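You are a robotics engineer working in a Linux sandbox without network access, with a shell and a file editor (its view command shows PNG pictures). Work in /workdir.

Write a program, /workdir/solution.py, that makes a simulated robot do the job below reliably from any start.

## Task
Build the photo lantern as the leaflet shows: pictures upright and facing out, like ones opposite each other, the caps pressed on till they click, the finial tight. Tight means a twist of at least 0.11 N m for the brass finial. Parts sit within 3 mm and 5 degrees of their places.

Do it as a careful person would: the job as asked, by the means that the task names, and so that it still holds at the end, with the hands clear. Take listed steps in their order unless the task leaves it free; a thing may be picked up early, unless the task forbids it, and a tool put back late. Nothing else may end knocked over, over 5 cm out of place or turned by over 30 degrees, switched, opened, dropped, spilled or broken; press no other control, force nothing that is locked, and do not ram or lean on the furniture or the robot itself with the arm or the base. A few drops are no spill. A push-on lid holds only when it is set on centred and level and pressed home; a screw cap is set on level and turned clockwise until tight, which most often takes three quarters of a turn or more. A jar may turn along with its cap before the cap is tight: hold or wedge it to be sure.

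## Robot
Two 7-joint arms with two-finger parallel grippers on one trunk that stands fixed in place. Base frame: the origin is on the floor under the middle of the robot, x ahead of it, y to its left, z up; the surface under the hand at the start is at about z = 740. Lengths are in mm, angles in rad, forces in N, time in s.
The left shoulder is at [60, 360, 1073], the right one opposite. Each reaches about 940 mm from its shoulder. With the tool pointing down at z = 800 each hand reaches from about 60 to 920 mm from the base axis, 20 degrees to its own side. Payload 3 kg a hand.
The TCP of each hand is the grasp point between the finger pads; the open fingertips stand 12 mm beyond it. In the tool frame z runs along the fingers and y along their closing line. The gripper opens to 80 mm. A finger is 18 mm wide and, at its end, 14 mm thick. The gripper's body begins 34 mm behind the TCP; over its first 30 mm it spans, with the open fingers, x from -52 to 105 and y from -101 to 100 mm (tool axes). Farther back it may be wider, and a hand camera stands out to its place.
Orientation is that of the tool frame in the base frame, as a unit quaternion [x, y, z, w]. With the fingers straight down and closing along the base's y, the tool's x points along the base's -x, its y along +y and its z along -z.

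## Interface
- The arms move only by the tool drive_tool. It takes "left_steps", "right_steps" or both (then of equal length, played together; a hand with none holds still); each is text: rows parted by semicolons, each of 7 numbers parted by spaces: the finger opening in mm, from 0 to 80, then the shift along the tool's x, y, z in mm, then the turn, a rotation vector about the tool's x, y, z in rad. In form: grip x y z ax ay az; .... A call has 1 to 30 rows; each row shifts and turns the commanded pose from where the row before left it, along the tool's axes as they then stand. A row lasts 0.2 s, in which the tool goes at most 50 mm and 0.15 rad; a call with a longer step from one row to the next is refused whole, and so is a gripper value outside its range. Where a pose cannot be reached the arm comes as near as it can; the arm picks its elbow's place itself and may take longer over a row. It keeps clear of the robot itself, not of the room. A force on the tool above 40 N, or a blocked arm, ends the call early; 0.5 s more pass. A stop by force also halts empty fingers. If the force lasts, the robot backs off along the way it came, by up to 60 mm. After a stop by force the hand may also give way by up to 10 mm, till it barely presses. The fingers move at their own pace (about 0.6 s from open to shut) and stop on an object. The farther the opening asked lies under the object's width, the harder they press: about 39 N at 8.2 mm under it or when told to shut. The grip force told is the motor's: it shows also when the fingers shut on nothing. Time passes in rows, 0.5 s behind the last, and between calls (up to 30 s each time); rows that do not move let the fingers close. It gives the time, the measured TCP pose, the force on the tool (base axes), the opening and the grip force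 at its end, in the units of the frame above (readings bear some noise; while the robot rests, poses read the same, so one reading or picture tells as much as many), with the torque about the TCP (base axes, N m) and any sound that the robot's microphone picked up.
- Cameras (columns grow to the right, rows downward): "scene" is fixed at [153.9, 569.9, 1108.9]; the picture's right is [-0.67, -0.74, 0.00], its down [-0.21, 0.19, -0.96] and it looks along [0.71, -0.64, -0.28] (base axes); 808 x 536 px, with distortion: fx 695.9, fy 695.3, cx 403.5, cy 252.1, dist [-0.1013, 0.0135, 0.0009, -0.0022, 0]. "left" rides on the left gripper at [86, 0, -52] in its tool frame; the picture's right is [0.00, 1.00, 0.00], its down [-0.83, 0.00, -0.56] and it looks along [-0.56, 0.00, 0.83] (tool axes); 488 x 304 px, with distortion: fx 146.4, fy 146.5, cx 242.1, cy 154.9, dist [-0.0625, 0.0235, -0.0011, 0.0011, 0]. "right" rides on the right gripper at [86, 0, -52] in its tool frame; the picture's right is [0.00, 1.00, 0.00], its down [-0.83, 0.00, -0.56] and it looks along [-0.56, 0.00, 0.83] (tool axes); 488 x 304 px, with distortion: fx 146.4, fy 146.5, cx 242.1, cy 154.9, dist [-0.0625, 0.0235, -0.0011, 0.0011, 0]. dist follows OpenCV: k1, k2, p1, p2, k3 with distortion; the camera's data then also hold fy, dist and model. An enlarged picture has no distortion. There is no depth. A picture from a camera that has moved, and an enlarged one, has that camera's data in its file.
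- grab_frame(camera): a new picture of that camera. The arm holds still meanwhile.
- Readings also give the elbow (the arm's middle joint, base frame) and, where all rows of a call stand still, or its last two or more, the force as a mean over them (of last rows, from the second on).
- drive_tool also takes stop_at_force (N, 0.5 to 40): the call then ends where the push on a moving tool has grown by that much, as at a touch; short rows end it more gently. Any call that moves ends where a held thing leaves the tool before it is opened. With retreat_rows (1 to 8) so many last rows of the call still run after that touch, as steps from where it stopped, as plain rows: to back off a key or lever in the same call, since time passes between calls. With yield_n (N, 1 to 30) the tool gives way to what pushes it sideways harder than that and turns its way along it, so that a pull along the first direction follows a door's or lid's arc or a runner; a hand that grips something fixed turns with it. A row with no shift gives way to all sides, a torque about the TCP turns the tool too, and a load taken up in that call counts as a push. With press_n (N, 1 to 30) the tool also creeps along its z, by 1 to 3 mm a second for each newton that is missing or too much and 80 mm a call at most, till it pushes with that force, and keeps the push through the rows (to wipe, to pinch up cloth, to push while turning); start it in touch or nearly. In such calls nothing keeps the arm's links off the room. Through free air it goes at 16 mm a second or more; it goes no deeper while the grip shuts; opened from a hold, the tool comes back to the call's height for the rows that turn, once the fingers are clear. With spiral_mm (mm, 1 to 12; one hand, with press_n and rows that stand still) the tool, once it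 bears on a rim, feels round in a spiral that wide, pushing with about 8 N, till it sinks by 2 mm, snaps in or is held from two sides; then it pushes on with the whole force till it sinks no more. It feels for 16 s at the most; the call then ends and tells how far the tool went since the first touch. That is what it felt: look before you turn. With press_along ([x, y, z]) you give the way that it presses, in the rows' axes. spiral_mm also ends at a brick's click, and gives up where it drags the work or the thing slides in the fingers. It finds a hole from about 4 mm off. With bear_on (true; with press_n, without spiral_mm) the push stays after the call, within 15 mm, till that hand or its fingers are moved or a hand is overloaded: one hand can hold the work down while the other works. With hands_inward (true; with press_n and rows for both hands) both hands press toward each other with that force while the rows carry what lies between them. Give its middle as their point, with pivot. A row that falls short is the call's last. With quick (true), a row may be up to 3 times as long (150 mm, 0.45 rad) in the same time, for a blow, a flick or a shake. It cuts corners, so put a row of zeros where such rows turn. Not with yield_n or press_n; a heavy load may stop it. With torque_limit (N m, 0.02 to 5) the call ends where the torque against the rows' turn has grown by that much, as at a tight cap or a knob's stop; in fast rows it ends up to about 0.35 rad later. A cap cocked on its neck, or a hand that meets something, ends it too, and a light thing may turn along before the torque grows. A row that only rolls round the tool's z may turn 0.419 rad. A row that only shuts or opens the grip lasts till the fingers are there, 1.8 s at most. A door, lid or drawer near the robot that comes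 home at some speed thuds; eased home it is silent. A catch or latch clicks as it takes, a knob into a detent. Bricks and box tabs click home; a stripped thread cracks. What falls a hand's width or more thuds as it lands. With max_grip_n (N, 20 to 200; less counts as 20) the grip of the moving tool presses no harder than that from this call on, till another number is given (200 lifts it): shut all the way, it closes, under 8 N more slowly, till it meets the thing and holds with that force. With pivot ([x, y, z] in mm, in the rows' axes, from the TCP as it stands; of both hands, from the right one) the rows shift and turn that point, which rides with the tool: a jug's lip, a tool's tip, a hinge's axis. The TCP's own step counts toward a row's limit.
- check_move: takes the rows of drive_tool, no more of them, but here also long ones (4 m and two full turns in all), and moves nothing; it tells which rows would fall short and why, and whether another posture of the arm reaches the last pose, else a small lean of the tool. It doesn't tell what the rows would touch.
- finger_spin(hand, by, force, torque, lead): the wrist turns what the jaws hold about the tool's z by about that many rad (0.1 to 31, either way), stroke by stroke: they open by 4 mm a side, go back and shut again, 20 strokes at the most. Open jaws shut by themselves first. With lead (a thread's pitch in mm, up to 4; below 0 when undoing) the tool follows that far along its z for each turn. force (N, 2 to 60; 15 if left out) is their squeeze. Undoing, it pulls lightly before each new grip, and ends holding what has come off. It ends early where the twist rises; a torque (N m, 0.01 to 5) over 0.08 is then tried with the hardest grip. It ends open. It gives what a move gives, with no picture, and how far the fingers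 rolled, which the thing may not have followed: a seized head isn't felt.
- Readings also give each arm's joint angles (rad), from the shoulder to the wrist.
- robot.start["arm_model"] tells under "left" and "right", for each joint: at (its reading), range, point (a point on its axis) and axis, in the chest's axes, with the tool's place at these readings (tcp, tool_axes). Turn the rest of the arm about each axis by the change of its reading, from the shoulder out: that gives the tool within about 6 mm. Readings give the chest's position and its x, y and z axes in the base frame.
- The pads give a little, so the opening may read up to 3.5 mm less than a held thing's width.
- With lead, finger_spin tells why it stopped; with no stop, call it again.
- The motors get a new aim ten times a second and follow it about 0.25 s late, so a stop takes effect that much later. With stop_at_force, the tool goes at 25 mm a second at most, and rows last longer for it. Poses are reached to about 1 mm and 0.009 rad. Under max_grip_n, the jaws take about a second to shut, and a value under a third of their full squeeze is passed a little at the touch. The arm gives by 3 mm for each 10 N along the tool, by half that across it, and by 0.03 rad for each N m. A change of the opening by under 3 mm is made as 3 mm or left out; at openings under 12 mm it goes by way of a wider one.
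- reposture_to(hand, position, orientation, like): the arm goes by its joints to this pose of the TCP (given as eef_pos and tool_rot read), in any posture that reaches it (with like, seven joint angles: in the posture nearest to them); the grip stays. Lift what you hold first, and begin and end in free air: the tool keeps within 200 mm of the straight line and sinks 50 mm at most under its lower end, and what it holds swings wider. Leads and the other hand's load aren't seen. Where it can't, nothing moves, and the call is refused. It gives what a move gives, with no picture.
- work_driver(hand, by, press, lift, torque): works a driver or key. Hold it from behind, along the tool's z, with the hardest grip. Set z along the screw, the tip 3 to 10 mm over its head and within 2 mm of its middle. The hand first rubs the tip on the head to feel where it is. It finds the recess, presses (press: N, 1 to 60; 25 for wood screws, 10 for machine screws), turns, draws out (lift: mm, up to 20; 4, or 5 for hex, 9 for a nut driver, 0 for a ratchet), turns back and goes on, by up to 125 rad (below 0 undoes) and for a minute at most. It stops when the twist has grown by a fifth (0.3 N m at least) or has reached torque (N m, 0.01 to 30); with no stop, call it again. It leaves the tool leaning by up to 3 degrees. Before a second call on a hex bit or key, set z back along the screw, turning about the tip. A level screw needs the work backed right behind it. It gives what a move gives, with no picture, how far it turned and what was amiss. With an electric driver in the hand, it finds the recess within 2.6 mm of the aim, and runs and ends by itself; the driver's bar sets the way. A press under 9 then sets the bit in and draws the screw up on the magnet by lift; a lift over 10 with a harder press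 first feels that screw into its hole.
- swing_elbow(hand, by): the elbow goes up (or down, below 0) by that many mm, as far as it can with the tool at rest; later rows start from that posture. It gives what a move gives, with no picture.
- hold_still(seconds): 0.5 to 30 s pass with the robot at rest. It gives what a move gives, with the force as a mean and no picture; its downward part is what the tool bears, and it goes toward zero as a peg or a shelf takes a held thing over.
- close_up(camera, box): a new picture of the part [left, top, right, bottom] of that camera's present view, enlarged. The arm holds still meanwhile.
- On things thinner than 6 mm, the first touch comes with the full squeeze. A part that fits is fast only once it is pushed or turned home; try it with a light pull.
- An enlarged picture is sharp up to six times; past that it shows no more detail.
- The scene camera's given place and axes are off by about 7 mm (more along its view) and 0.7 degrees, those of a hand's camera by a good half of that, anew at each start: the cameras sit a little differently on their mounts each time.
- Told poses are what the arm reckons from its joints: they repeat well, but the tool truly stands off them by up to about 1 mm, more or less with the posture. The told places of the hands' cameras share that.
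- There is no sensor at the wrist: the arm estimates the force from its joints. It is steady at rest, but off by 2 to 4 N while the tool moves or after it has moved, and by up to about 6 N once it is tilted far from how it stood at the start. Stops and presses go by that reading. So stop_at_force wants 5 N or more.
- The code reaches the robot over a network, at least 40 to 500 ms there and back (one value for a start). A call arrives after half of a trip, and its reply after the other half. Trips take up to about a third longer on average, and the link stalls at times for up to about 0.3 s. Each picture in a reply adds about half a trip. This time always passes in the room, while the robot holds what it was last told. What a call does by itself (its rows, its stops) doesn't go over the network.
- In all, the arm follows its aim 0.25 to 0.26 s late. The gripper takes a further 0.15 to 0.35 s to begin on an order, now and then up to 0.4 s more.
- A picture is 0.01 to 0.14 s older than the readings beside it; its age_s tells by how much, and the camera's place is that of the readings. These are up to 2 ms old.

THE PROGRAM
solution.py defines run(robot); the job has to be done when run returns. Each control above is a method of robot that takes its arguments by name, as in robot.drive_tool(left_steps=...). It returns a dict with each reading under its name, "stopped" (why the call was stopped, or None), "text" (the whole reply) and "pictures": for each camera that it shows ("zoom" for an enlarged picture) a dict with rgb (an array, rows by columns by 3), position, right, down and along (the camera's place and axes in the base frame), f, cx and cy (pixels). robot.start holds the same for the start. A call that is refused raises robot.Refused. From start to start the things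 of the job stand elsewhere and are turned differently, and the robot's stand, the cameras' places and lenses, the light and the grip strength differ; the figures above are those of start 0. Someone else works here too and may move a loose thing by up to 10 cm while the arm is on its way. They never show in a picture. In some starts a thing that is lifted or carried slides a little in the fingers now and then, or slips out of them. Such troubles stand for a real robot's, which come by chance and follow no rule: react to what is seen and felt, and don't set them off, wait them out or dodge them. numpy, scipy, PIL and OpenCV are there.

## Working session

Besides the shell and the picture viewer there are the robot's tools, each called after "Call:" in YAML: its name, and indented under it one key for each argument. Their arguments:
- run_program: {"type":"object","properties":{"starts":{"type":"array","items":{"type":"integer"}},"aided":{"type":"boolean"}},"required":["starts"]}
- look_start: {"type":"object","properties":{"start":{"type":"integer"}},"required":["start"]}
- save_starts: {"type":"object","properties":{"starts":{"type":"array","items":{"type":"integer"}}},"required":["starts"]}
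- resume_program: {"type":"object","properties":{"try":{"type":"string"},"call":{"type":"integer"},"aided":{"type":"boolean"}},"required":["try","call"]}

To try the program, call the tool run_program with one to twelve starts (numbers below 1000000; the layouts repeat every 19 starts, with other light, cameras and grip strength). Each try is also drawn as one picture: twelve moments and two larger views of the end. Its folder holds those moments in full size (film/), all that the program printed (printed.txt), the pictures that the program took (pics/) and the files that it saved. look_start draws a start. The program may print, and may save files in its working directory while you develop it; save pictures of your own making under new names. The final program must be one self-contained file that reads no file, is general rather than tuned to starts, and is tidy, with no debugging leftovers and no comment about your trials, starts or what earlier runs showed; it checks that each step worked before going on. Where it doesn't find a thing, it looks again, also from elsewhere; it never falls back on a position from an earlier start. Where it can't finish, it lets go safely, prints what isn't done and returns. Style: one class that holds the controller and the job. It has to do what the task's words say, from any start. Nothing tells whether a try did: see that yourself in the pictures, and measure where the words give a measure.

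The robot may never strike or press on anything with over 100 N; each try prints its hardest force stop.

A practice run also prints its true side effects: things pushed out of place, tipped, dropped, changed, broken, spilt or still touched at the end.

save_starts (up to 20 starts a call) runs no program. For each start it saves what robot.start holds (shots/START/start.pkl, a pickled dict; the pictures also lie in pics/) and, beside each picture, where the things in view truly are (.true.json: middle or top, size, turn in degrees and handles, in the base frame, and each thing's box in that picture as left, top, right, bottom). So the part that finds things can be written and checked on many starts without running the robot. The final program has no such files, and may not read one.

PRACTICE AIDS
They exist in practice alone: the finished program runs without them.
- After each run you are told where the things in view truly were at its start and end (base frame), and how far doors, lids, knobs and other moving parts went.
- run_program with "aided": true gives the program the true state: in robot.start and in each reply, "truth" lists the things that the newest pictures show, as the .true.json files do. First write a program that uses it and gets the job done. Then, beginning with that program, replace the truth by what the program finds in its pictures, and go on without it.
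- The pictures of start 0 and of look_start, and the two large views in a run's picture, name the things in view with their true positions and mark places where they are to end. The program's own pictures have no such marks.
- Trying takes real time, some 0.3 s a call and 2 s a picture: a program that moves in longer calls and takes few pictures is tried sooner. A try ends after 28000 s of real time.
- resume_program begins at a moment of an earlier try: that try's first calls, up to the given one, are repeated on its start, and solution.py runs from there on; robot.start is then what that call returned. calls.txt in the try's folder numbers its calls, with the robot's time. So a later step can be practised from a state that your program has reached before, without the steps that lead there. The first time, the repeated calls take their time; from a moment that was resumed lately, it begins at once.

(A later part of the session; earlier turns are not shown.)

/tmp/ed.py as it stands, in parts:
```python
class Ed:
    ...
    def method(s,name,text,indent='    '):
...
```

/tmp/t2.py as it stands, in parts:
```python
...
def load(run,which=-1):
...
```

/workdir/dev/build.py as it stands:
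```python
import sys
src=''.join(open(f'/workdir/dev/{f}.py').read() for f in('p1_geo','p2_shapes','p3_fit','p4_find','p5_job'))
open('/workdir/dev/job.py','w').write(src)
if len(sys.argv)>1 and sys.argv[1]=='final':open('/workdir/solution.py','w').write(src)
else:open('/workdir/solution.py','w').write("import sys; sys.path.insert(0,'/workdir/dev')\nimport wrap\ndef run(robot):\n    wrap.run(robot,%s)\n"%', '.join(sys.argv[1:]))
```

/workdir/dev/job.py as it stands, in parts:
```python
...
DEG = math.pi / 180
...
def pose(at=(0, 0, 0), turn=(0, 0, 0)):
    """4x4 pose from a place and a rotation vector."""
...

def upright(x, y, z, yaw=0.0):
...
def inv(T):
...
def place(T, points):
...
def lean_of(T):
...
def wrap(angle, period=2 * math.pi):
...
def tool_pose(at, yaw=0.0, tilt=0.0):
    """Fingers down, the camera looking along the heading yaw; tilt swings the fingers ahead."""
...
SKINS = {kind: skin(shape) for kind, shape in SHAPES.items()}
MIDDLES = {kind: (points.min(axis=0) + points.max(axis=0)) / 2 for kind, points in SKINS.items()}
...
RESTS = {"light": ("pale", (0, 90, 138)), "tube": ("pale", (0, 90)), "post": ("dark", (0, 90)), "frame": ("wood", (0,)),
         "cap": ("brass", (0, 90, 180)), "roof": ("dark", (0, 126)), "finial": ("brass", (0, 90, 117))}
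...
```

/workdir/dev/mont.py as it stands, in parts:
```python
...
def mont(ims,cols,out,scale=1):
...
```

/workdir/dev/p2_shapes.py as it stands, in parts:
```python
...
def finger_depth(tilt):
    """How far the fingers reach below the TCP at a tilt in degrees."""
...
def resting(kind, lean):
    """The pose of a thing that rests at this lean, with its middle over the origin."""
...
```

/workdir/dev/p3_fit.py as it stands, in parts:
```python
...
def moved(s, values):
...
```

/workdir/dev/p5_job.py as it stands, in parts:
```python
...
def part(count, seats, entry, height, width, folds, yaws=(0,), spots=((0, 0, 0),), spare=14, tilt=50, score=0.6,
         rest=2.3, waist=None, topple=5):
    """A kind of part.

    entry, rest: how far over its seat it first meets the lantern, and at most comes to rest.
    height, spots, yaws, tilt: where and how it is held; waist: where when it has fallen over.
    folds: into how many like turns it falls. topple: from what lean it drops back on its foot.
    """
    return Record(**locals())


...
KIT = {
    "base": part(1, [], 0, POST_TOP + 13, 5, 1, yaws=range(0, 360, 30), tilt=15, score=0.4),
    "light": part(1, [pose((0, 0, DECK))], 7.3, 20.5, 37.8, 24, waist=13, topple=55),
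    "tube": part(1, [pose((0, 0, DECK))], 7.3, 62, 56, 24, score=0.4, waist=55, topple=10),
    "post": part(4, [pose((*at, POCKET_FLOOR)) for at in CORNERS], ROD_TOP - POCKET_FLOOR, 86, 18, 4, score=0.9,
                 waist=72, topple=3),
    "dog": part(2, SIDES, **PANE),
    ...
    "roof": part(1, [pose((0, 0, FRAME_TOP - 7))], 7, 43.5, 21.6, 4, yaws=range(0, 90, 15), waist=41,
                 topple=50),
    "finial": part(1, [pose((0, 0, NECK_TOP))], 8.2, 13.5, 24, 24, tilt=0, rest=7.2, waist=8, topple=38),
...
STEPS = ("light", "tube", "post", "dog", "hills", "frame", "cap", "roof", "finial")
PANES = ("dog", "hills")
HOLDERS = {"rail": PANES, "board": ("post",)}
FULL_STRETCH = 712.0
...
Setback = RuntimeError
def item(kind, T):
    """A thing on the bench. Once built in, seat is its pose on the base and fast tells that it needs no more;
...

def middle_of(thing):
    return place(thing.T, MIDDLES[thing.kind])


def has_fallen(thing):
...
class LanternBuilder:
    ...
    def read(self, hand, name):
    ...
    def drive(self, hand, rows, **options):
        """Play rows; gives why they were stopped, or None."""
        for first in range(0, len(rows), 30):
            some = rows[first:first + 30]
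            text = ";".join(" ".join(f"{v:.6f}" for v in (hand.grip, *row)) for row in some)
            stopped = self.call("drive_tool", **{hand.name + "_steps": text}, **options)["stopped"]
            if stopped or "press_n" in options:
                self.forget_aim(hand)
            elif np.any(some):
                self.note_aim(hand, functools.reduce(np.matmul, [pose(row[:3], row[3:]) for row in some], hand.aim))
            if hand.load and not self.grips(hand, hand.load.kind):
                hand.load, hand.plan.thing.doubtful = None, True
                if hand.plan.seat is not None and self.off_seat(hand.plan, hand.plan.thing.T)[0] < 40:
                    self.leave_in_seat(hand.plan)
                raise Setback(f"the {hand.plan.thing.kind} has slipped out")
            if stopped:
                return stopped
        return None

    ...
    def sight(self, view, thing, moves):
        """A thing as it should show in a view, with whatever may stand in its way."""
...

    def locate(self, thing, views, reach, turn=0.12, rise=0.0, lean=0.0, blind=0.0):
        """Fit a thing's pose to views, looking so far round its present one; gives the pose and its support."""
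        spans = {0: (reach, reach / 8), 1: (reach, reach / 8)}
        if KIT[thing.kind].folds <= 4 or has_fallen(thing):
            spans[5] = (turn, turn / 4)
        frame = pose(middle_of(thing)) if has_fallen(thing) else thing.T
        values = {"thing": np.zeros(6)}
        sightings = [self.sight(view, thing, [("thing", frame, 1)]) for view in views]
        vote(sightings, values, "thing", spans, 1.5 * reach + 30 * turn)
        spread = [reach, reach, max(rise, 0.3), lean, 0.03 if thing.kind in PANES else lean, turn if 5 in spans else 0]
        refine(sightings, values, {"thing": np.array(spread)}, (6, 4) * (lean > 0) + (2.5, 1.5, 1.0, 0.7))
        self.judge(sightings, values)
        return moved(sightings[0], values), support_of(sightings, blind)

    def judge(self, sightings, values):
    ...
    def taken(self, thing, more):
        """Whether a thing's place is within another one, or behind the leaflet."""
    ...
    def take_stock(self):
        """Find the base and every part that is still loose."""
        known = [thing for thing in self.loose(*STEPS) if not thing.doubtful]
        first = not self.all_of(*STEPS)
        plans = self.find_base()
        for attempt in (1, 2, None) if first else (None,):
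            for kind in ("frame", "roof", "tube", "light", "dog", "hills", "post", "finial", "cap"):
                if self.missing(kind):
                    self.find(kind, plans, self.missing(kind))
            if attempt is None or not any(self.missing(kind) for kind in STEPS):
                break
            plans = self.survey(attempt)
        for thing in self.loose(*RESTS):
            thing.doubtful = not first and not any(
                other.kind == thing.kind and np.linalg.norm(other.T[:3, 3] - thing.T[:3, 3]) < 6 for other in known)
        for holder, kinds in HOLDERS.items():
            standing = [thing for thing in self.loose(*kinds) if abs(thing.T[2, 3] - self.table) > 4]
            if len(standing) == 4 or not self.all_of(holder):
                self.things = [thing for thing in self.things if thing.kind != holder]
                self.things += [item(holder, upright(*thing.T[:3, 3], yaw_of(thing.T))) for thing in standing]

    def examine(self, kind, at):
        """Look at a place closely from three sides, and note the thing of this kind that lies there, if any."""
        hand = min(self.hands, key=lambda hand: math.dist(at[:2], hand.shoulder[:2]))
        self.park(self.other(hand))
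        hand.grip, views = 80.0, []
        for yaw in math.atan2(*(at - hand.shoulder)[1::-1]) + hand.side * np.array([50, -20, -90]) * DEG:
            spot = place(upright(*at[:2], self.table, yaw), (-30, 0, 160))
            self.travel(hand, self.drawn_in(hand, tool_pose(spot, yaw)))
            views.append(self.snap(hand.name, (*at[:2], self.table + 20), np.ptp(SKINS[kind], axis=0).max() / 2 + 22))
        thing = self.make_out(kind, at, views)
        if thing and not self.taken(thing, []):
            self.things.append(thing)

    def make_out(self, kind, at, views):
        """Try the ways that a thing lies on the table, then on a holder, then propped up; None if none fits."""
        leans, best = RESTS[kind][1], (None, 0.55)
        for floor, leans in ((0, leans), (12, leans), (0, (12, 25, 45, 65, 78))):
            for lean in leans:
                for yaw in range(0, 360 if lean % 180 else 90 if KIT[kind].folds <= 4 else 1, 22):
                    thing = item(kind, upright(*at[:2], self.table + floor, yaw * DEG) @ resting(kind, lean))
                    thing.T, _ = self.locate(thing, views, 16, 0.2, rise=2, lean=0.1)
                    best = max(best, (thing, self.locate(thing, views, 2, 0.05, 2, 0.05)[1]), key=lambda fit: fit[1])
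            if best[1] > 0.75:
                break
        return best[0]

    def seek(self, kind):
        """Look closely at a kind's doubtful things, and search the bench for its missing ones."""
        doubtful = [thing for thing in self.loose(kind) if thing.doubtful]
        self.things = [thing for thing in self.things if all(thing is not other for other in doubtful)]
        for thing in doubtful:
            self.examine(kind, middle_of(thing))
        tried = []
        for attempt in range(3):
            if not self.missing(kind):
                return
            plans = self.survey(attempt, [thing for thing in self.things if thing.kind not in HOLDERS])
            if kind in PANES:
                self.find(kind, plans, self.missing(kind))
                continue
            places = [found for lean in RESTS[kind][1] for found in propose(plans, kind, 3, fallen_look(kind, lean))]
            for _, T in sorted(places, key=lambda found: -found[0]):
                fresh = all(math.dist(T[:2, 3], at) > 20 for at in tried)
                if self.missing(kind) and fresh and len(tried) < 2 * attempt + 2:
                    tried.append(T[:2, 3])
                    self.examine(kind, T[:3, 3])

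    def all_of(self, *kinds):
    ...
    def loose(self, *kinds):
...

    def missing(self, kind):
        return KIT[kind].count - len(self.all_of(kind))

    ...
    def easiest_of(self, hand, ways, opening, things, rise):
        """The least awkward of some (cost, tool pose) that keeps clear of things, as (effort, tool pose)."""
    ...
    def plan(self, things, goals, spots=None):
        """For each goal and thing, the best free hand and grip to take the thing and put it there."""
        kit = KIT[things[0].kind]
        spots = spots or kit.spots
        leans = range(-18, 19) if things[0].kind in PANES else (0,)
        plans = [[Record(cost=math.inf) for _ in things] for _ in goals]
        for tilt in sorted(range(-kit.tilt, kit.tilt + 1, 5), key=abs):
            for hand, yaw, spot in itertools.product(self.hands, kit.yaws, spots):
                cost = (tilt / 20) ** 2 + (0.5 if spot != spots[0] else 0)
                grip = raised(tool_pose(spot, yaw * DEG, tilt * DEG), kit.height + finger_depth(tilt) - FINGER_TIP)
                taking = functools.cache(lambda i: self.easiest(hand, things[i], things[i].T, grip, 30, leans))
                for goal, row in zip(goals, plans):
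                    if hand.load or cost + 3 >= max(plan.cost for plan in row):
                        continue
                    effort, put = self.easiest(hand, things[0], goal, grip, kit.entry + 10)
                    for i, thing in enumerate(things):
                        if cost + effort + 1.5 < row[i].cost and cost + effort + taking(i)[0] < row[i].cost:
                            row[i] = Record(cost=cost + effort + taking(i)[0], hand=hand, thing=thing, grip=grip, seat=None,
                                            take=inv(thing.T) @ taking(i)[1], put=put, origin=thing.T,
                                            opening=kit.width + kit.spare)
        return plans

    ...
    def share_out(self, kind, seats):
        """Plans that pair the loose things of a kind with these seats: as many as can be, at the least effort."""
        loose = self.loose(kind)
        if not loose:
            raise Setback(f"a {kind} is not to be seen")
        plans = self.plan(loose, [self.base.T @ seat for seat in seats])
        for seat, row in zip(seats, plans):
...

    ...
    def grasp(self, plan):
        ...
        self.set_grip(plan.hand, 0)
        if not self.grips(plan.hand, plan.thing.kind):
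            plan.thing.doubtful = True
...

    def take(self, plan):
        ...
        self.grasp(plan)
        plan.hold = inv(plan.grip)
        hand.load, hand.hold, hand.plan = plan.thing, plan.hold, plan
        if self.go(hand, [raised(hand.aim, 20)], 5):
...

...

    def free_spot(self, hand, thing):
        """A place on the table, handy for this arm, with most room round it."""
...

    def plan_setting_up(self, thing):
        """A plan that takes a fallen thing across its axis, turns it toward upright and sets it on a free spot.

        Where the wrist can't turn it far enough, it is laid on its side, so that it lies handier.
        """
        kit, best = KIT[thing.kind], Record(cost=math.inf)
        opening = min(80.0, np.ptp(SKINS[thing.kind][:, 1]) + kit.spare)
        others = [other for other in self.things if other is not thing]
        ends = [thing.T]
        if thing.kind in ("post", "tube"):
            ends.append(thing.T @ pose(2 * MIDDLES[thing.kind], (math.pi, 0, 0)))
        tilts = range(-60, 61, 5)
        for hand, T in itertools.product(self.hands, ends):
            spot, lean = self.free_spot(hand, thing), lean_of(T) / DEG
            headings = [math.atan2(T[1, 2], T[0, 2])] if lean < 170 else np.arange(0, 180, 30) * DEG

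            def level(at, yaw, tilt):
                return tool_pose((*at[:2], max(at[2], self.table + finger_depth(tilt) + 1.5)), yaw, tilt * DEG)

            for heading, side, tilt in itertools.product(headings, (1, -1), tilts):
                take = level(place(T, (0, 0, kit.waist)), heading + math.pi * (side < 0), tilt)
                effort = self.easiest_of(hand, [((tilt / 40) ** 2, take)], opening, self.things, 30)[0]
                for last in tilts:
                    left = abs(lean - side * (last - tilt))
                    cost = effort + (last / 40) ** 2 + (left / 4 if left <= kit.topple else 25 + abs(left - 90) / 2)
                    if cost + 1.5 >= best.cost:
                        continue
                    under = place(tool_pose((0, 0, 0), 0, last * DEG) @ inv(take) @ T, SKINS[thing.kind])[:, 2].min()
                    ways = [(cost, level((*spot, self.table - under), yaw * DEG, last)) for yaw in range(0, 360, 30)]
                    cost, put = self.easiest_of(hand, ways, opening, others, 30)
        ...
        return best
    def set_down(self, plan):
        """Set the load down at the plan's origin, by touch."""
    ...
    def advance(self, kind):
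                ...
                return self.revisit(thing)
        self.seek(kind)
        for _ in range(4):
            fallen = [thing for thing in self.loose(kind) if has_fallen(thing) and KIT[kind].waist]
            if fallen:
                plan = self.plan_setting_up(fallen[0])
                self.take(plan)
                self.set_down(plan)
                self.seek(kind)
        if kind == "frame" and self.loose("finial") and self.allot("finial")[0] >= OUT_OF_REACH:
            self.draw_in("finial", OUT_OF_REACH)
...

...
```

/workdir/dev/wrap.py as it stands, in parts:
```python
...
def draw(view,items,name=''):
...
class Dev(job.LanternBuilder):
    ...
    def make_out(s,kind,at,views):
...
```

Call:
run_program:
  starts: [0,5,15,104]

```text
start 0: the program ran to its end; ended at 369 s after 293 calls; force stops 0; side effects: none; picture: runs/028_start0/film.png
truly, at the start (base frame, mm): lantern base middle [760.0, 23.0, 804.0], turned -94.0 degrees; battery tea light middle [678.0, 147.0, 760.0], turned -170.0 degrees; diffuser tube middle [638.0, 288.0, 775.0], turned -160.0 degrees; top frame middle [718.0, -317.0, 752.0], turned -74.0 degrees; lantern roof middle [755.0, -146.0, 766.0], turned -112.0 degrees; corner post middle [868.0, -92.0, 798.0], turned -87.0 degrees; dog picture pane middle [747.0, 311.0, 791.0], turned -89.0 degrees; corner post middle [871.0, -148.0, 798.0], turned -87.0 degrees; hills picture pane middle [749.0, 199.0, 791.0], turned -89.0 degrees; corner post middle [873.0, -204.0, 798.0], turned -87.0 degrees; dog picture pane middle [839.0, 200.0, 791.0], turned -89.0 degrees; corner post middle [876.0, -260.0, 798.0], turned -87.0 degrees; hills picture pane middle [837.0, 312.0, 791.0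], turned -89.0 degrees; push cap middle [650.0, 65.0, 747.0], turned 170.0 degrees; push cap middle [603.0, 85.0, 747.0], turned 170.0 degrees; push cap middle [641.0, -40.0, 747.0], turned 147.0 degrees
truly, at the end (base frame, mm): lantern base middle [760.0, 23.0, 804.0], turned -94.0 degrees; battery tea light middle [623.0, 106.0, 760.0], turned 133.0 degrees; diffuser tube middle [638.0, 288.0, 775.0], turned -160.0 degrees; top frame middle [721.0, -316.0, 752.0], turned -74.0 degrees; lantern roof middle [755.0, -146.0, 766.0], turned -112.0 degrees; corner post middle [868.0, -92.0, 798.0], turned -87.0 degrees; dog picture pane middle [747.0, 311.0, 791.0], turned -89.0 degrees; corner post middle [871.0, -148.0, 798.0], turned -87.0 degrees; hills picture pane middle [749.0, 199.0, 791.0], turned -89.0 degrees; corner post middle [873.0, -204.0, 798.0], turned -87.0 degrees; dog picture pane middle [839.0, 200.0, 791.0], turned -89.0 degrees; corner post middle [875.0, -261.0, 798.0], turned -88.0 degrees; hills picture pane middle [837.0, 312.0, 791.0], turned -89.0 degrees; push cap middle [657.0, -58.0, 747.0], turned -42.0 degrees; push cap middle [599.0, 83.0, 747.0], turned 171.0 degrees; push cap middle [641.0, -40.0, 747.0], turned 147.0 degrees

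start 5: the program ran to its end; ended at 583 s after 396 calls; force stops 0; side effects: ln finial on the floor; picture: runs/028_start5/film.png
truly, at the start (base frame, mm): lantern base middle [730.0, 14.0, 804.0], turned -66.0 degrees; battery tea light middle [624.0, 144.0, 760.0], turned -164.0 degrees; diffuser tube middle [658.0, 301.0, 775.0], turned -177.0 degrees; top frame middle [630.0, -258.0, 752.0], turned -86.0 degrees; lantern roof middle [768.0, -151.0, 766.0], turned -109.0 degrees; corner post middle [877.0, -114.0, 798.0], turned -91.0 degrees; dog picture pane middle [761.0, 324.0, 791.0], turned -97.0 degrees; corner post middle [876.0, -170.0, 798.0], turned -91.0 degrees; hills picture pane middle [748.0, 213.0, 791.0], turned -97.0 degrees; corner post middle [876.0, -226.0, 798.0], turned -91.0 degrees; dog picture pane middle [837.0, 202.0, 791.0], turned -97.0 degrees; corner post middle [875.0, -282.0, 798.0], turned -91.0 degrees; hills picture pane middle [851.0, 314.0, 791.0], turned -97.0 degrees; push cap middle [573.0, 28.0, 747.0], turned -179.0 degrees; push cap middle [582.0, 65.0, 747.0], turned -155.0 degrees; push cap middle [583.0, -8.0, 747.0], turned 160.0 degrees
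truly, at the end (base frame, mm): lantern base middle [730.0, 14.0, 804.0], turned -66.0 degrees; battery tea light middle [624.0, 144.0, 760.0], turned -164.0 degrees; diffuser tube middle [658.0, 301.0, 775.0], turned -177.0 degrees; top frame middle [651.0, -284.0, 750.0], turned -91.0 degrees; lantern roof middle [736.0, -156.0, 766.0], turned -39.0 degrees; corner post middle [877.0, -114.0, 798.0], turned -91.0 degrees; dog picture pane middle [761.0, 324.0, 791.0], turned -97.0 degrees; corner post middle [876.0, -170.0, 798.0], turned -91.0 degrees; hills picture pane middle [748.0, 213.0, 791.0], turned -97.0 degrees; corner post middle [876.0, -226.0, 798.0], turned -91.0 degrees; dog picture pane middle [837.0, 202.0, 791.0], turned -97.0 degrees; corner post middle [875.0, -282.0, 798.0], turned -91.0 degrees; hills picture pane middle [851.0, 314.0, 791.0], turned -97.0 degrees; push cap middle [651.0, 13.0, 747.0], turned 130.0 degrees; push cap middle [639.0, 203.0, 747.0], turned 36.0 degrees; push cap middle [583.0, -8.0, 747.0], turned 160.0 degrees

start 15: the program ran to its end; ended at 657 s after 408 calls; force stops 0; side effects: none; picture: runs/028_start15/film.png
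truly, at the start (base frame, mm): lantern base middle [766.0, 2.0, 804.0], turned -86.0 degrees; battery tea light middle [707.0, 171.0, 760.0], turned -144.0 degrees; diffuser tube middle [682.0, 283.0, 775.0], turned 175.0 degrees; top frame middle [676.0, -261.0, 752.0], turned -112.0 degrees; lantern roof middle [740.0, -128.0, 766.0], turned -90.0 degrees; corner post middle [859.0, -155.0, 798.0], turned -99.0 degrees; dog picture pane middle [810.0, 263.0, 791.0], turned -97.0 degrees; corner post middle [851.0, -210.0, 798.0], turned -99.0 degrees; hills picture pane middle [797.0, 151.0, 791.0], turned -97.0 degrees; corner post middle [842.0, -266.0, 798.0], turned -99.0 degrees; dog picture pane middle [886.0, 141.0, 791.0], turned -97.0 degrees; corner post middle [834.0, -321.0, 798.0], turned -99.0 degrees; hills picture pane middle [900.0, 252.0, 791.0], turned -97.0 degrees; push cap middle [701.0, 107.0, 747.0], turned 145.0 degrees; push cap middle [651.0, 82.0, 747.0], turned 164.0 degrees; push cap middle [656.0, -5.0, 747.0], turned 153.0 degrees
truly, at the end (base frame, mm): lantern base middle [820.0, 13.0, 804.0], turned -87.0 degrees; battery tea light middle [761.0, 229.0, 759.0], turned -132.0 degrees; diffuser tube middle [682.0, 283.0, 775.0], turned 175.0 degrees; top frame middle [689.0, -262.0, 752.0], turned -112.0 degrees; lantern roof middle [706.0, -109.0, 766.0], turned 6.0 degrees; corner post middle [859.0, -155.0, 798.0], turned -99.0 degrees; dog picture pane middle [810.0, 263.0, 791.0], turned -97.0 degrees; corner post middle [850.0, -210.0, 798.0], turned -105.0 degrees; hills picture pane middle [797.0, 151.0, 791.0], turned -97.0 degrees; corner post middle [816.0, -260.0, 761.0], turned 166.0 degrees; dog picture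 pane middle [886.0, 141.0, 791.0], turned -97.0 degrees; corner post middle [833.0, -322.0, 798.0], turned -94.0 degrees; hills picture pane middle [900.0, 252.0, 791.0], turned -97.0 degrees; push cap middle [701.0, 107.0, 747.0], turned 145.0 degrees; push cap middle [651.0, 82.0, 747.0], turned 164.0 degrees; push cap middle [761.0, -76.0, 747.0], turned 70.0 degrees

start 104: the program ran to its end; ended at 551 s after 324 calls; force stops 0; side effects: none; picture: runs/028_start104/film.png
truly, at the start (base frame, mm): lantern base middle [714.0, 14.0, 804.0], turned -75.0 degrees; battery tea light middle [700.0, 131.0, 760.0], turned 168.0 degrees; diffuser tube middle [676.0, 290.0, 775.0], turned 159.0 degrees; top frame middle [714.0, -313.0, 752.0], turned -77.0 degrees; lantern roof middle [723.0, -135.0, 766.0], turned -106.0 degrees; corner post middle [860.0, -112.0, 798.0], turned -90.0 degrees; dog picture pane middle [764.0, 341.0, 791.0], turned -93.0 degrees; corner post middle [860.0, -168.0, 798.0], turned -90.0 degrees; hills picture pane middle [757.0, 229.0, 791.0], turned -93.0 degrees; corner post middle [860.0, -224.0, 798.0], turned -90.0 degrees; dog picture pane middle [847.0, 224.0, 791.0], turned -93.0 degrees; corner post middle [860.0, -280.0, 798.0], turned -90.0 degrees; hills picture pane middle [853.0, 336.0, 791.0], turned -93.0 degrees; push cap middle [599.0, 117.0, 747.0], turned 158.0 degrees; push cap middle [594.0, 26.0, 747.0], turned -172.0 degrees; push cap middle [594.0, 80.0, 747.0], turned -168.0 degrees
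truly, at the end (base frame, mm):
```

```bash
cd /workdir/dev; for r in 0 5 15 104; do echo "--- $r"; grep -E "^(==== |MADE|SETUP|RESULT|END|Trace)" ../runs/028_start$r/log.txt | sed -E 's/ +/ /g; s/array//g; s/([0-9])\.[0-9]+( |\])/\1\2/g' | cut -c1-170; done
```

```text
--- 0
==== drop cap 81
MADE OUT cap at [656. -58. 739] call 136 [656 -57 747] lean 89 head 49 sup 0 fit15 3s
RESULT cap SETBACK no grip reaches the fallen cap
==== drop finial 152
MADE OUT finial at [ 692 -176 753] call 187 [ 693 -176 753] lean 1 head 44 sup 0 fit17 9s
RESULT finial missing 0 [(([ 693., -176., 754.]), 1)]
==== drop light 187
MADE OUT light at [621 105 760] call 225 [622 105 759] lean 1 head 113 sup 0 fit19 8s
RESULT light missing 0 [(([623., 106., 759.]), 1)]
==== drop post 225
RESULT post SETBACK the post has slipped out
==== drop frame 252
MADE OUT frame at [ 720 -315 752] call 293 [ 720 -315 752] lean 0 head 85 sup 0 fit23 3s
RESULT frame missing 0 [(([ 721., -315., 752.]), 0)]
END real 406 cpu 84
--- 5
==== drop frame 97
MADE OUT frame at [ 646. -288. 739] call 150 [ 650 -284 749] lean 5 head -14 sup 0 fit15 3s
RESULT frame missing 0 [(([ 651., -284., 749.]), 5)]
==== drop cap 150
MADE OUT cap at [649 13 747 ] call 186 [650 12 747] lean 90 head 39 sup 0 fit17 5s
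RESULT cap SETBACK no grip reaches the fallen cap
==== drop cap 201
MADE OUT cap at [649 13 747 ] call 208 [650 12 747] lean 91 head 38 sup 0 fit17 3s
MADE OUT cap at [592 140 747] call 241 [591 139 747] lean 87 head 14 sup 0 fit19 3s
MADE OUT cap at [650 13 747 ] call 248 [650 12 747] lean 90 head 39 sup 0 fit19 6s
SETUP cap left cost 32 yaw 14 tilt 10 at [592 140 754] str 478 > yaw -60 tilt 5 at [640. 200. 753] str 515 lean 92 (4s)
MADE OUT cap at [638 201 748] call 266 [638 202 747] lean 88 head -62 sup 0 fit21 5s
RESULT cap SETBACK no grip reaches the fallen cap
==== drop roof 281
MADE OUT roof at [ 735 -156 766] call 320 [ 735 -156 766] lean 1 head 54 sup 0 fit23 9s
RESULT roof missing 0 [(([ 736., -156., 767.]), 1)]
==== drop finial 320
MADE OUT finial at [638. 206. 739] call 374 None 31s
MADE OUT finial at [828. 158. 739] call 381 [834 159 751 ] lean 88 head -7 sup 0 fit25 27s
RESULT finial SETBACK no grip reaches the fallen finial
END real 660 cpu 169
--- 15
==== drop post 81
MADE OUT post at [ 832. -268. 740] call 134 None 31s
MADE OUT post at [ 812. -264. 740] call 141 [ 816 -259 762] lean 90 head -104 sup 0 fit15 12s
MADE OUT post at [ 832. -222. 740] call 165 [ 850 -209 786] lean 0 head 136 sup 0 fit15 5s
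MADE OUT post at [868. 194. 740] call 172 None 28s
MADE OUT post at [ 818. -296. 740] call 195 None 30s
MADE OUT post at [ 530. -246. 740] call 202 None 24s
RESULT post missing 1 [(([ 835., -321., 799.]), 0), (([ 857., -154., 799.]), 0), (([ 848., -209., 799.]), 0)]
==== drop light 202
MADE OUT light at [775 221 760] call 236 [762 228 759] lean 92 head 136 sup 0 fit17 8s
RESULT light SETBACK no grip reaches the fallen light
==== drop frame 251
MADE OUT frame at [ 688 -262 753] call 288 [ 689 -262 749] lean 1 head -146 sup 0 fit19 2s
RESULT frame missing 0 [(([ 690., -262., 749.]), 1)]
==== drop cap 288
MADE OUT cap at [761 -75 748] call 355 [761 -75 748] lean 87 head -18 sup 0 fit21 4s
RESULT cap SETBACK no grip reaches the fallen cap
==== drop roof 371
MADE OUT roof at [ 706 -108 767 ] call 408 [ 706 -108 767] lean 0 head 137 sup 0 fit23 8s
RESULT roof missing 0 [(([ 706., -108., 768.]), 0)]
END real 732 cpu 210
--- 104
==== drop light 81
MADE OUT light at [568 217 759] call 115 [568 218 760] lean 2 head 171 sup 0 fit15 37s
RESULT light missing 0 [(([568., 218., 760.]), 2)]
==== drop post 115
MADE OUT post at [ 964. -194. 739] call 167 [ 966 -192 748] lean 90 head -53 sup 0 fit17 5s
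RESULT post SETBACK no grip reaches the fallen post
==== drop cap 183
RESULT cap SETBACK the cap is not where it was
==== drop tube 207
MADE OUT tube at [641 380 774] call 241 [658 403 767 ] lean 89 head -72 sup 0 fit21 5s
SETUP tube left cost 31 yaw 108 tilt -5 at [664 384 767] str 522 > yaw -60 tilt -5 at [640. 280. 768] str 517 lean 89 (0s)
MADE OUT tube at [649 262 767] call 263 [652 264 767 ] lean 90 head -61 sup 0 fit23 4s
SETUP tube left cost 7 yaw -61 tilt 35 at [642 281 767] str 466 > yaw -150 tilt -55 at [640. 280. 794] str 429 lean 180 (0s)
MADE OUT tube at [640 279 775 ] call 282 [640 279 775] lean 0 head 2 sup 0 fit25 4s
RESULT tube missing 0 [(([641., 279., 775.]), 0)]
==== drop roof 282
MADE OUT roof at [ 716 -108 766] call 324 [ 716 -108 766] lean 0 head -92 sup 0 fit27 10s
RESULT roof missing 0 [(([ 717., -109., 766.]), 0)]
END real 566 cpu 113
```

```bash
cd /workdir/dev; grep -hE "^MADE" ../runs/028*/log.txt | grep -v None | awk '{print $3,$(NF-2)}' | tr '\n' ';'; python3 - <<'E'
import cv2
from mont import mont
I=[]
for r,n in (('5',25),('15',19),('15',15),('0',15)):
    im=cv2.imread(f'../runs/028_start{r}/fits/{n:04d}.jpg');I+=[im[:,i:i+488] for i in range(0,im.shape[1],488)]
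mont(I,3,'/tmp/a.png',.8)
E
```

```text
cap 0.91;finial 0.83;light 0.76;frame 0.90;light 0.76;post 0.95;tube 0.78;tube 0.94;tube 0.93;roof 0.79;post 0.84;post 0.82;light 0.81;frame 0.44;cap 0.84;roof 0.87;frame 0.87;cap 0.97;cap 0.97;cap 0.93;cap 0.97;cap 0.95;roof 0.73;finial 0.73;
```

View /tmp/a.png

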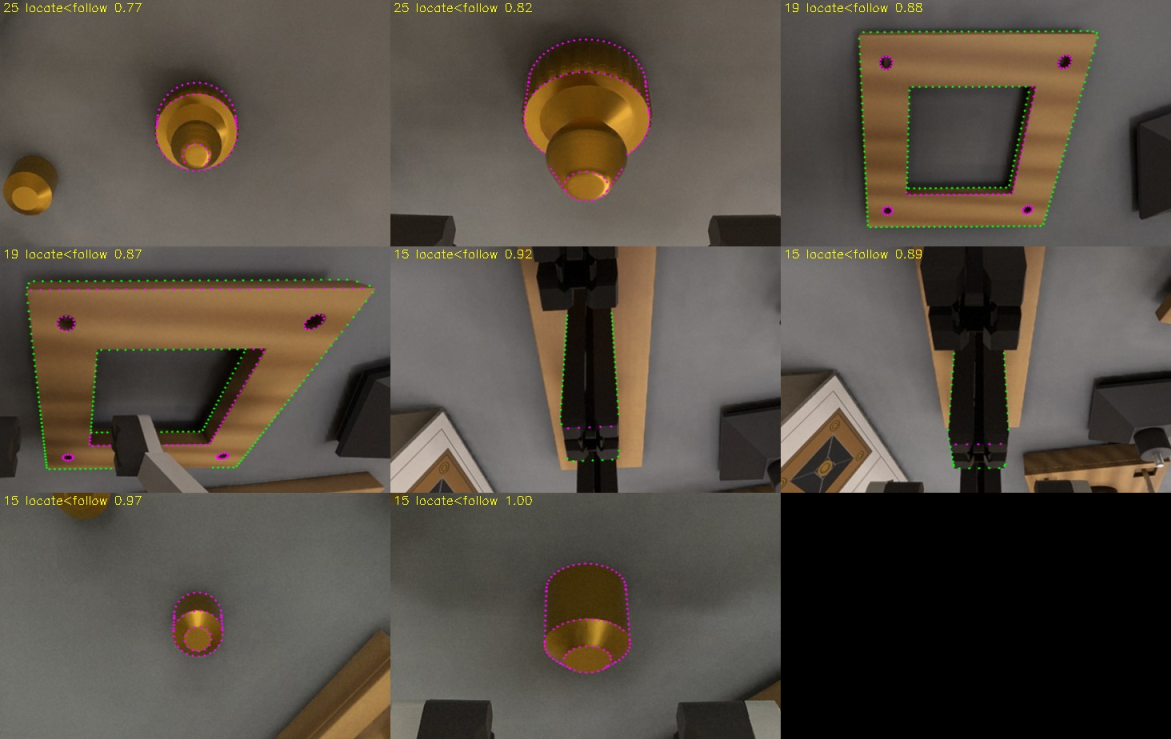

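```bash
cd /workdir/dev; cat > lk.py <<'E'
import sys;sys.path.insert(0,'/workdir/dev')
from wrap import *
from mont import mont
class B(job.LanternBuilder):
    def __init__(s):s.hands=[]
ims=[]
for a in sys.argv[1:]:
  for f in sorted(glob.glob(f'/workdir/runs/{a}.pkl')):
    kind,at,views,things,table=pickle.load(open(f,'rb'));b=B();b.things=things;b.table=table
    t0=time.time();t=b.make_out(kind,at,views)
    print(f[14:-4],kind,at[:2].round(),t and f'{middle_of(t).round()} lean {lean_of(t.T)/DEG:.0f} head {math.atan2(t.T[1,2],t.T[0,2])/DEG:.0f} sup {b.locate(t,views,1,.02)[1]:.2f}',f'{time.time()-t0:.0f}s',flush=True)
    ims+=[draw(v,[(b.sight(v,t,[]),t.T)] if t else [],kind) for v in views]
mont(ims,3 if len(ims)<13 else 6,'/tmp/a.png',.8 if len(ims)<13 else .5)
E
python3 lk.py 028_start5/look381 028_start15/look288 028_start15/look134 028_start15/look236
```

```text
028_start5/look381 finial [828. 158.] [835. 159. 751.] lean 88 head -7 sup 0.73 28s
028_start15/look288 frame [ 689. -262.] [ 690. -262.  749.] lean 1 head -146 sup 0.44 2s
028_start15/look134 post [ 832. -268.] None 26s
028_start15/look236 light [775. 222.] [763. 228. 759.] lean 92 head 136 sup 0.81 8s
```

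View /tmp/a.png

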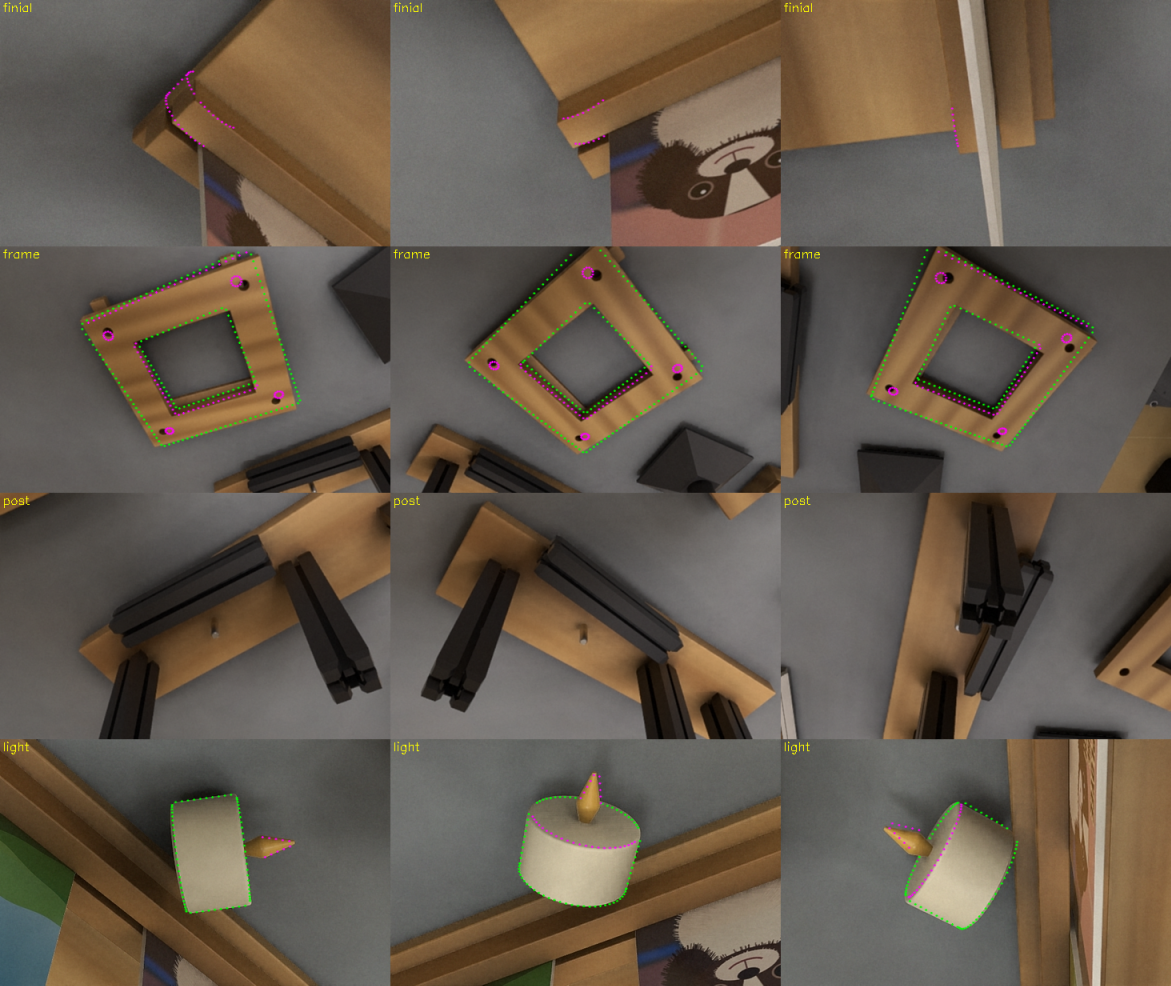

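```bash
cd /workdir/dev; cat > /tmp/e1.py <<'E'
import sys;sys.path.insert(0,'/tmp')
from ed import Ed
with Ed('p3_fit.py') as e:
    e.method('support_of','''
def support_of(sightings, blind=0.0, unseen=0):
    """The share of the expected edges, and so many more, that the pictures bear out; blind if next to none shows."""
    total = sum(s.count for s in sightings)
    return sum(s.count * s.share for s in sightings) / (total + unseen) if total >= 12 else blind
''',indent='')
with Ed('p5_job.py') as e:
    e("lean=0.0, blind=0.0):","lean=0.0, **scoring):")
    e("""        frame = pose(middle_of(thing))""","""        if rise > 2:
            spans[2] = (rise, rise / 4)
        frame = pose(middle_of(thing))""")
    e("support_of(sightings, blind)\n","support_of(sightings, **scoring)\n")
    e("""        if thing and not self.taken(thing, []):""","""        if thing and all(math.dist(middle_of(thing), middle_of(other)) > 10 for other in self.all_of(*STEPS)):""")
    e.method('make_out','''
    def make_out(self, kind, at, views):
        """Try the ways that a thing rests on the table or a holder, then propped up; None if none fits."""
        def fit(T, reach, rise):
            return self.locate(item(kind, T), views, reach, 0.2, rise, lean=0.1, unseen=50)

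        best = (None, 0.52)
        for floors, leans in (((0, 12), RESTS[kind][1]), ((0,), (12, 25, 45, 65, 78))):
            fits = [fit(upright(*at[:2], self.table + floor, yaw * DEG) @ resting(kind, lean), 16, 2)
                    for floor, lean in itertools.product(floors, leans)
                    for yaw in range(0, 360 if lean % 180 else 90 if KIT[kind].folds <= 4 else 1, 22)]
            for T, _ in sorted(fits, key=lambda found: -found[1])[:4]:
                best = max(best, fit(fit(T, 8, 8)[0], 3, 3), key=lambda found: found[1])
            if best[1] > 0.66:
                break
        return None if best[0] is None else item(kind, best[0])
''')
    e("math.dist(T[:2, 3], at) > 20","math.dist(T[:2, 3], at) > 12")
    e("if not thing.doubtful]","if not thing.doubtful and lean_of(thing.T) < 0.04]")
    e.method('grips','''
    def grips(self, plan):
        """Whether the fingers stand as wide as they do on the plan's thing."""
        return plan.widths[0] < self.read(plan.hand, "width") < plan.widths[1]
''')
    e("not self.grips(hand, hand.load.kind)","not self.grips(hand.plan)")
    e("not self.grips(plan.hand, plan.thing.kind)","not self.grips(plan)")
    e("""                            row[i] = Record(cost=cost + effort + taking(i)[0], hand=hand, thing=thing, grip=grip, seat=None,
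                                            take=inv(thing.T) @ taking(i)[1], put=put, origin=thing.T,
                                            opening=kit.width + kit.spare)
""","""                            row[i] = make_plan(cost + effort + taking(i)[0], hand, thing, taking(i)[1], put, grip)
""")
    e("""def middle_of(thing):""","""def make_plan(cost, hand, thing, take, put, grip):
    \"\"\"How a thing is moved. take and grip: the tool's pose on it, as it stands and as it is counted once held;
    put: the tool's pose at the goal; origin: where it goes if not into a seat.\"\"\"
    kit = KIT[thing.kind]
    return Record(cost=cost, hand=hand, thing=thing, take=inv(thing.T) @ take, put=put, grip=grip, hold=inv(grip),
                  seat=None, origin=thing.T, opening=kit.width + kit.spare, widths=(max(kit.width - 5, 0.5), kit.width + 2))


def middle_of(thing):""")
    e("        plan.hold = inv(plan.grip)\n","")
    e.method('free_spot','''
    def free_spots(self, hand, thing):
        """Three places on the table, handy for this arm, with most room round them."""
        spots = np.array([(x, y * hand.side) for x in range(620, 741, 20) for y in range(-140, 361, 20)], float)
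        room = np.full(len(spots), 120.0)
        for other in self.things:
            if other is not thing:
                points = place(other.T, SKINS[other.kind])
                away = KDTree(points[:, :2]).query(spots)[0]
                room = np.minimum(room, away * (1 if points[:, 2].max() > self.table + 40 else 1.7))
        merit = np.where(room > 45, room - 0.08 * np.linalg.norm(spots - (660, 220 * hand.side), axis=1), -np.inf)
        best = []
        while len(best) < 3 and merit.max() > -np.inf:
            best.append(spots[merit.argmax()])
            merit[np.linalg.norm(spots - best[-1], axis=1) < 60] = -np.inf
        return best

    def off_the_table(self, at, yaw, tilt):
        """The tool at a place, or as much over it as the fingers need; yaw and tilt in degrees."""
        return tool_pose((*at[:2], max(at[2], self.table + finger_depth(tilt) + 1.5)), yaw * DEG, tilt * DEG)

    def ways_to_set_up(self, thing):
        """Ways to take a fallen thing and to tilt the tool afterwards, as (cost, tool pose, opening, later tilts).

        Taken across its axis, it is turned toward upright: so far that it drops on its foot, or else onto
        its side. Where it lies too close to something for that, it is taken askew and only moved.
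        """
        kit, tilts = KIT[thing.kind], range(-60, 61, 5)
        width = np.ptp(SKINS[thing.kind][:, 1])
        ends = [thing.T] + [thing.T @ pose(2 * MIDDLES[thing.kind], (math.pi, 0, 0))] * (thing.kind in TWO_ENDED)
        for T, skew, tilt in itertools.product(ends, range(0, 360, 15), tilts):
            lean, yaw = lean_of(T) / DEG, math.atan2(T[1, 2], T[0, 2]) / DEG + skew
            if skew % 180 == 0 or lean > 170:
                left = {last: abs(lean + (last - tilt) * (1 if skew == 180 else -1)) for last in tilts}
                later = {last: left[last] / 4 if left[last] <= kit.topple else 25 + abs(left[last] - 90) / 2
                         for last in tilts}
                take = self.off_the_table(place(T, (0, 0, kit.waist)), yaw, tilt)
                yield (tilt / 40) ** 2, take, min(80.0, width + kit.spare), later
            if T is thing.T and tilt % 10 == 0 and abs(wrap(skew, 180)) <= kit.skew:
                take = self.off_the_table(place(T, (0, 0, SKINS[thing.kind][:, 2].mean())), yaw, tilt)
                yield (tilt / 40) ** 2 + 40 + abs(wrap(skew, 90)) / 5, take, min(80.0, 1.4 * width + 10), {tilt: 0}
''')
    e.method('plan_setting_up','''
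    def plan_setting_up(self, thing):
        """The best plan to take a fallen thing to a free spot."""
        others = [other for other in self.things if other is not thing]
        ways, best = sorted(self.ways_to_set_up(thing), key=lambda way: way[0]), Record(cost=math.inf)
        for hand in self.hands:
            spots = self.free_spots(hand, thing)

            @functools.cache
            def putting(height, tilt, opening):
                puts = [(n + (tilt / 40) ** 2, self.off_the_table((*spot, self.table + height), yaw, tilt))
                        for n, spot in enumerate(spots) for yaw in range(0, 360, 30)]
                return self.easiest_of(hand, puts, opening, others, 30)

            for cost, take, opening, later in ways:
                if cost + 3 < best.cost:
                    cost = self.easiest_of(hand, [(cost, take)], opening, self.things, 30)[0]
                grip = inv(thing.T) @ take
                for tilt in sorted(later, key=later.get):
                    if cost + later[tilt] + 1.5 < best.cost:
                        under = place(tool_pose((0, 0, 0), 0, tilt * DEG) @ inv(grip), SKINS[thing.kind])[:, 2].min()
                        effort, put = putting(round(-under), tilt, opening)
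                        if cost + later[tilt] + effort < best.cost:
                            best = make_plan(cost + later[tilt] + effort, hand, thing, take, put, grip)
                            best.origin, best.opening, best.widths = put @ best.hold, opening, (5, opening - 2)
        if best.cost == math.inf:
            raise Setback(f"no grip reaches the fallen {thing.kind}")
        return best
''')
    e("""HOLDERS = {""","""TWO_ENDED = ("post", "tube")
HOLDERS = {""")
    e("waist=None, topple=5):","waist=None, topple=5, skew=90):")
    e("waist: where when it has fallen over.","waist, skew: where, and how far askew, once it has fallen.")
    e("waist=72, topple=3)","waist=72, topple=3, skew=30)")
    e("topple=50)","topple=50, skew=-1)")
    e("""        self.seek(kind)
        for _ in range(4):
            fallen = [thing for thing in self.loose(kind) if has_fallen(thing) and KIT[kind].waist]
            if fallen:
                plan = self.plan_setting_up(fallen[0])
                self.take(plan)
                self.set_down(plan)
                self.seek(kind)
""","""        self.seek(kind)
        for _ in range(4):
            if self.loose(kind) and not self.standing(kind):
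                plan = self.plan_setting_up(self.loose(kind)[0])
                self.take(plan)
                self.set_down(plan)
                self.seek(kind)
""")
    e("""    def missing(self, kind):""","""    def standing(self, kind):
        return [thing for thing in self.loose(kind) if not (has_fallen(thing) and KIT[kind].waist)]

    def missing(self, kind):""")
    e("""        loose = self.loose(kind)
        if not loose:
            raise Setback(f"a {kind} is not to be seen")""","""        loose = self.standing(kind)
        if not loose:
            raise Setback(f"no standing {kind} is to be seen")""")
    e("""            standing = [thing for thing in self.loose(*kinds) if abs(thing.T[2, 3] - self.table) > 4]
            if len(standing) == 4 or not self.all_of(holder):""","""            held = [thing for thing in self.loose(*kinds) if not thing.doubtful]
            if len(held) == 4 or not self.all_of(holder):""")
    e("for thing in standing]","for thing in held]")
    e("""self.loose("finial") and self.allot""","""self.standing("finial") and self.allot""")
E
python3 /tmp/e1.py && python3 build.py "None,0,'/tmp/drop.py'"; python3 lk.py '028_start5/look*' '028_start15/look[123][03-9]*' > /tmp/o1 & python3 lk.py '028_start0/look*' '028_start104/look*'; wait; cat /tmp/o1
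```

```text
028_start0/look136 cap [656. -58.] [657. -57. 748.] lean 88 head 49 sup 0.90 4s
028_start0/look187 finial [ 693. -176.] [ 693. -176.  754.] lean 1 head 42 sup 0.84 9s
028_start0/look225 light [622. 106.] [623. 106. 759.] lean 1 head 113 sup 0.77 18s
028_start0/look293 frame [ 721. -315.] [ 721. -315.  752.] lean 0 head 81 sup 0.90 5s
028_start104/look115 light [568. 218.] None 18s
028_start104/look167 post [ 964. -194.] [ 966. -193.  749.] lean 90 head -53 sup 0.95 5s
028_start104/look241 tube [641. 381.] [661. 404. 768.] lean 90 head -78 sup 0.90 5s
028_start104/look263 tube [649. 263.] [653. 265. 768.] lean 90 head -61 sup 0.94 6s
028_start104/look282 tube [640. 279.] [641. 279. 775.] lean 0 head 2 sup 0.93 6s
028_start104/look324 roof [ 716. -109.] [ 717. -109.  766.] lean 0 head -91 sup 0.79 11s
028_start5/look150 frame [ 646. -288.] [ 651. -284.  749.] lean 5 head -14 sup 0.87 5s
028_start5/look186 cap [650.  14.] [651.  12. 748.] lean 90 head 39 sup 0.97 4s
028_start5/look208 cap [650.  13.] [651.  12. 748.] lean 91 head 39 sup 0.97 4s
028_start5/look241 cap [592. 140.] [591. 140. 748.] lean 87 head 14 sup 0.93 4s
028_start5/look248 cap [650.  14.] [651.  12. 747.] lean 90 head 39 sup 0.98 4s
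028_start5/look266 cap [639. 202.] [639. 202. 747.] lean 87 head -61 sup 0.95 4s
028_start5/look320 roof [ 736. -156.] [ 736. -156.  767.] lean 0 head 139 sup 0.81 11s
028_start5/look374 finial [638. 206.] None 17s
028_start5/look381 finial [828. 158.] None 16s
028_start15/look134 post [ 832. -268.] None 16s
028_start15/look141 post [ 812. -264.] [ 817. -260.  762.] lean 90 head -104 sup 0.84 6s
028_start15/look165 post [ 832. -222.] None 16s
028_start15/look172 post [868. 194.] None 16s
028_start15/look195 post [ 818. -296.] None 16s
028_start15/look202 post [ 530. -246.] None 14s
028_start15/look236 light [775. 222.] [762. 228. 760.] lean 91 head 138 sup 0.97 10s
028_start15/look288 frame [ 689. -262.] [ 689. -262.  753.] lean 0 head 88 sup 0.80 5s
028_start15/look355 cap [762. -76.] [762. -75. 749.] lean 87 head -18 sup 0.85 14s
```

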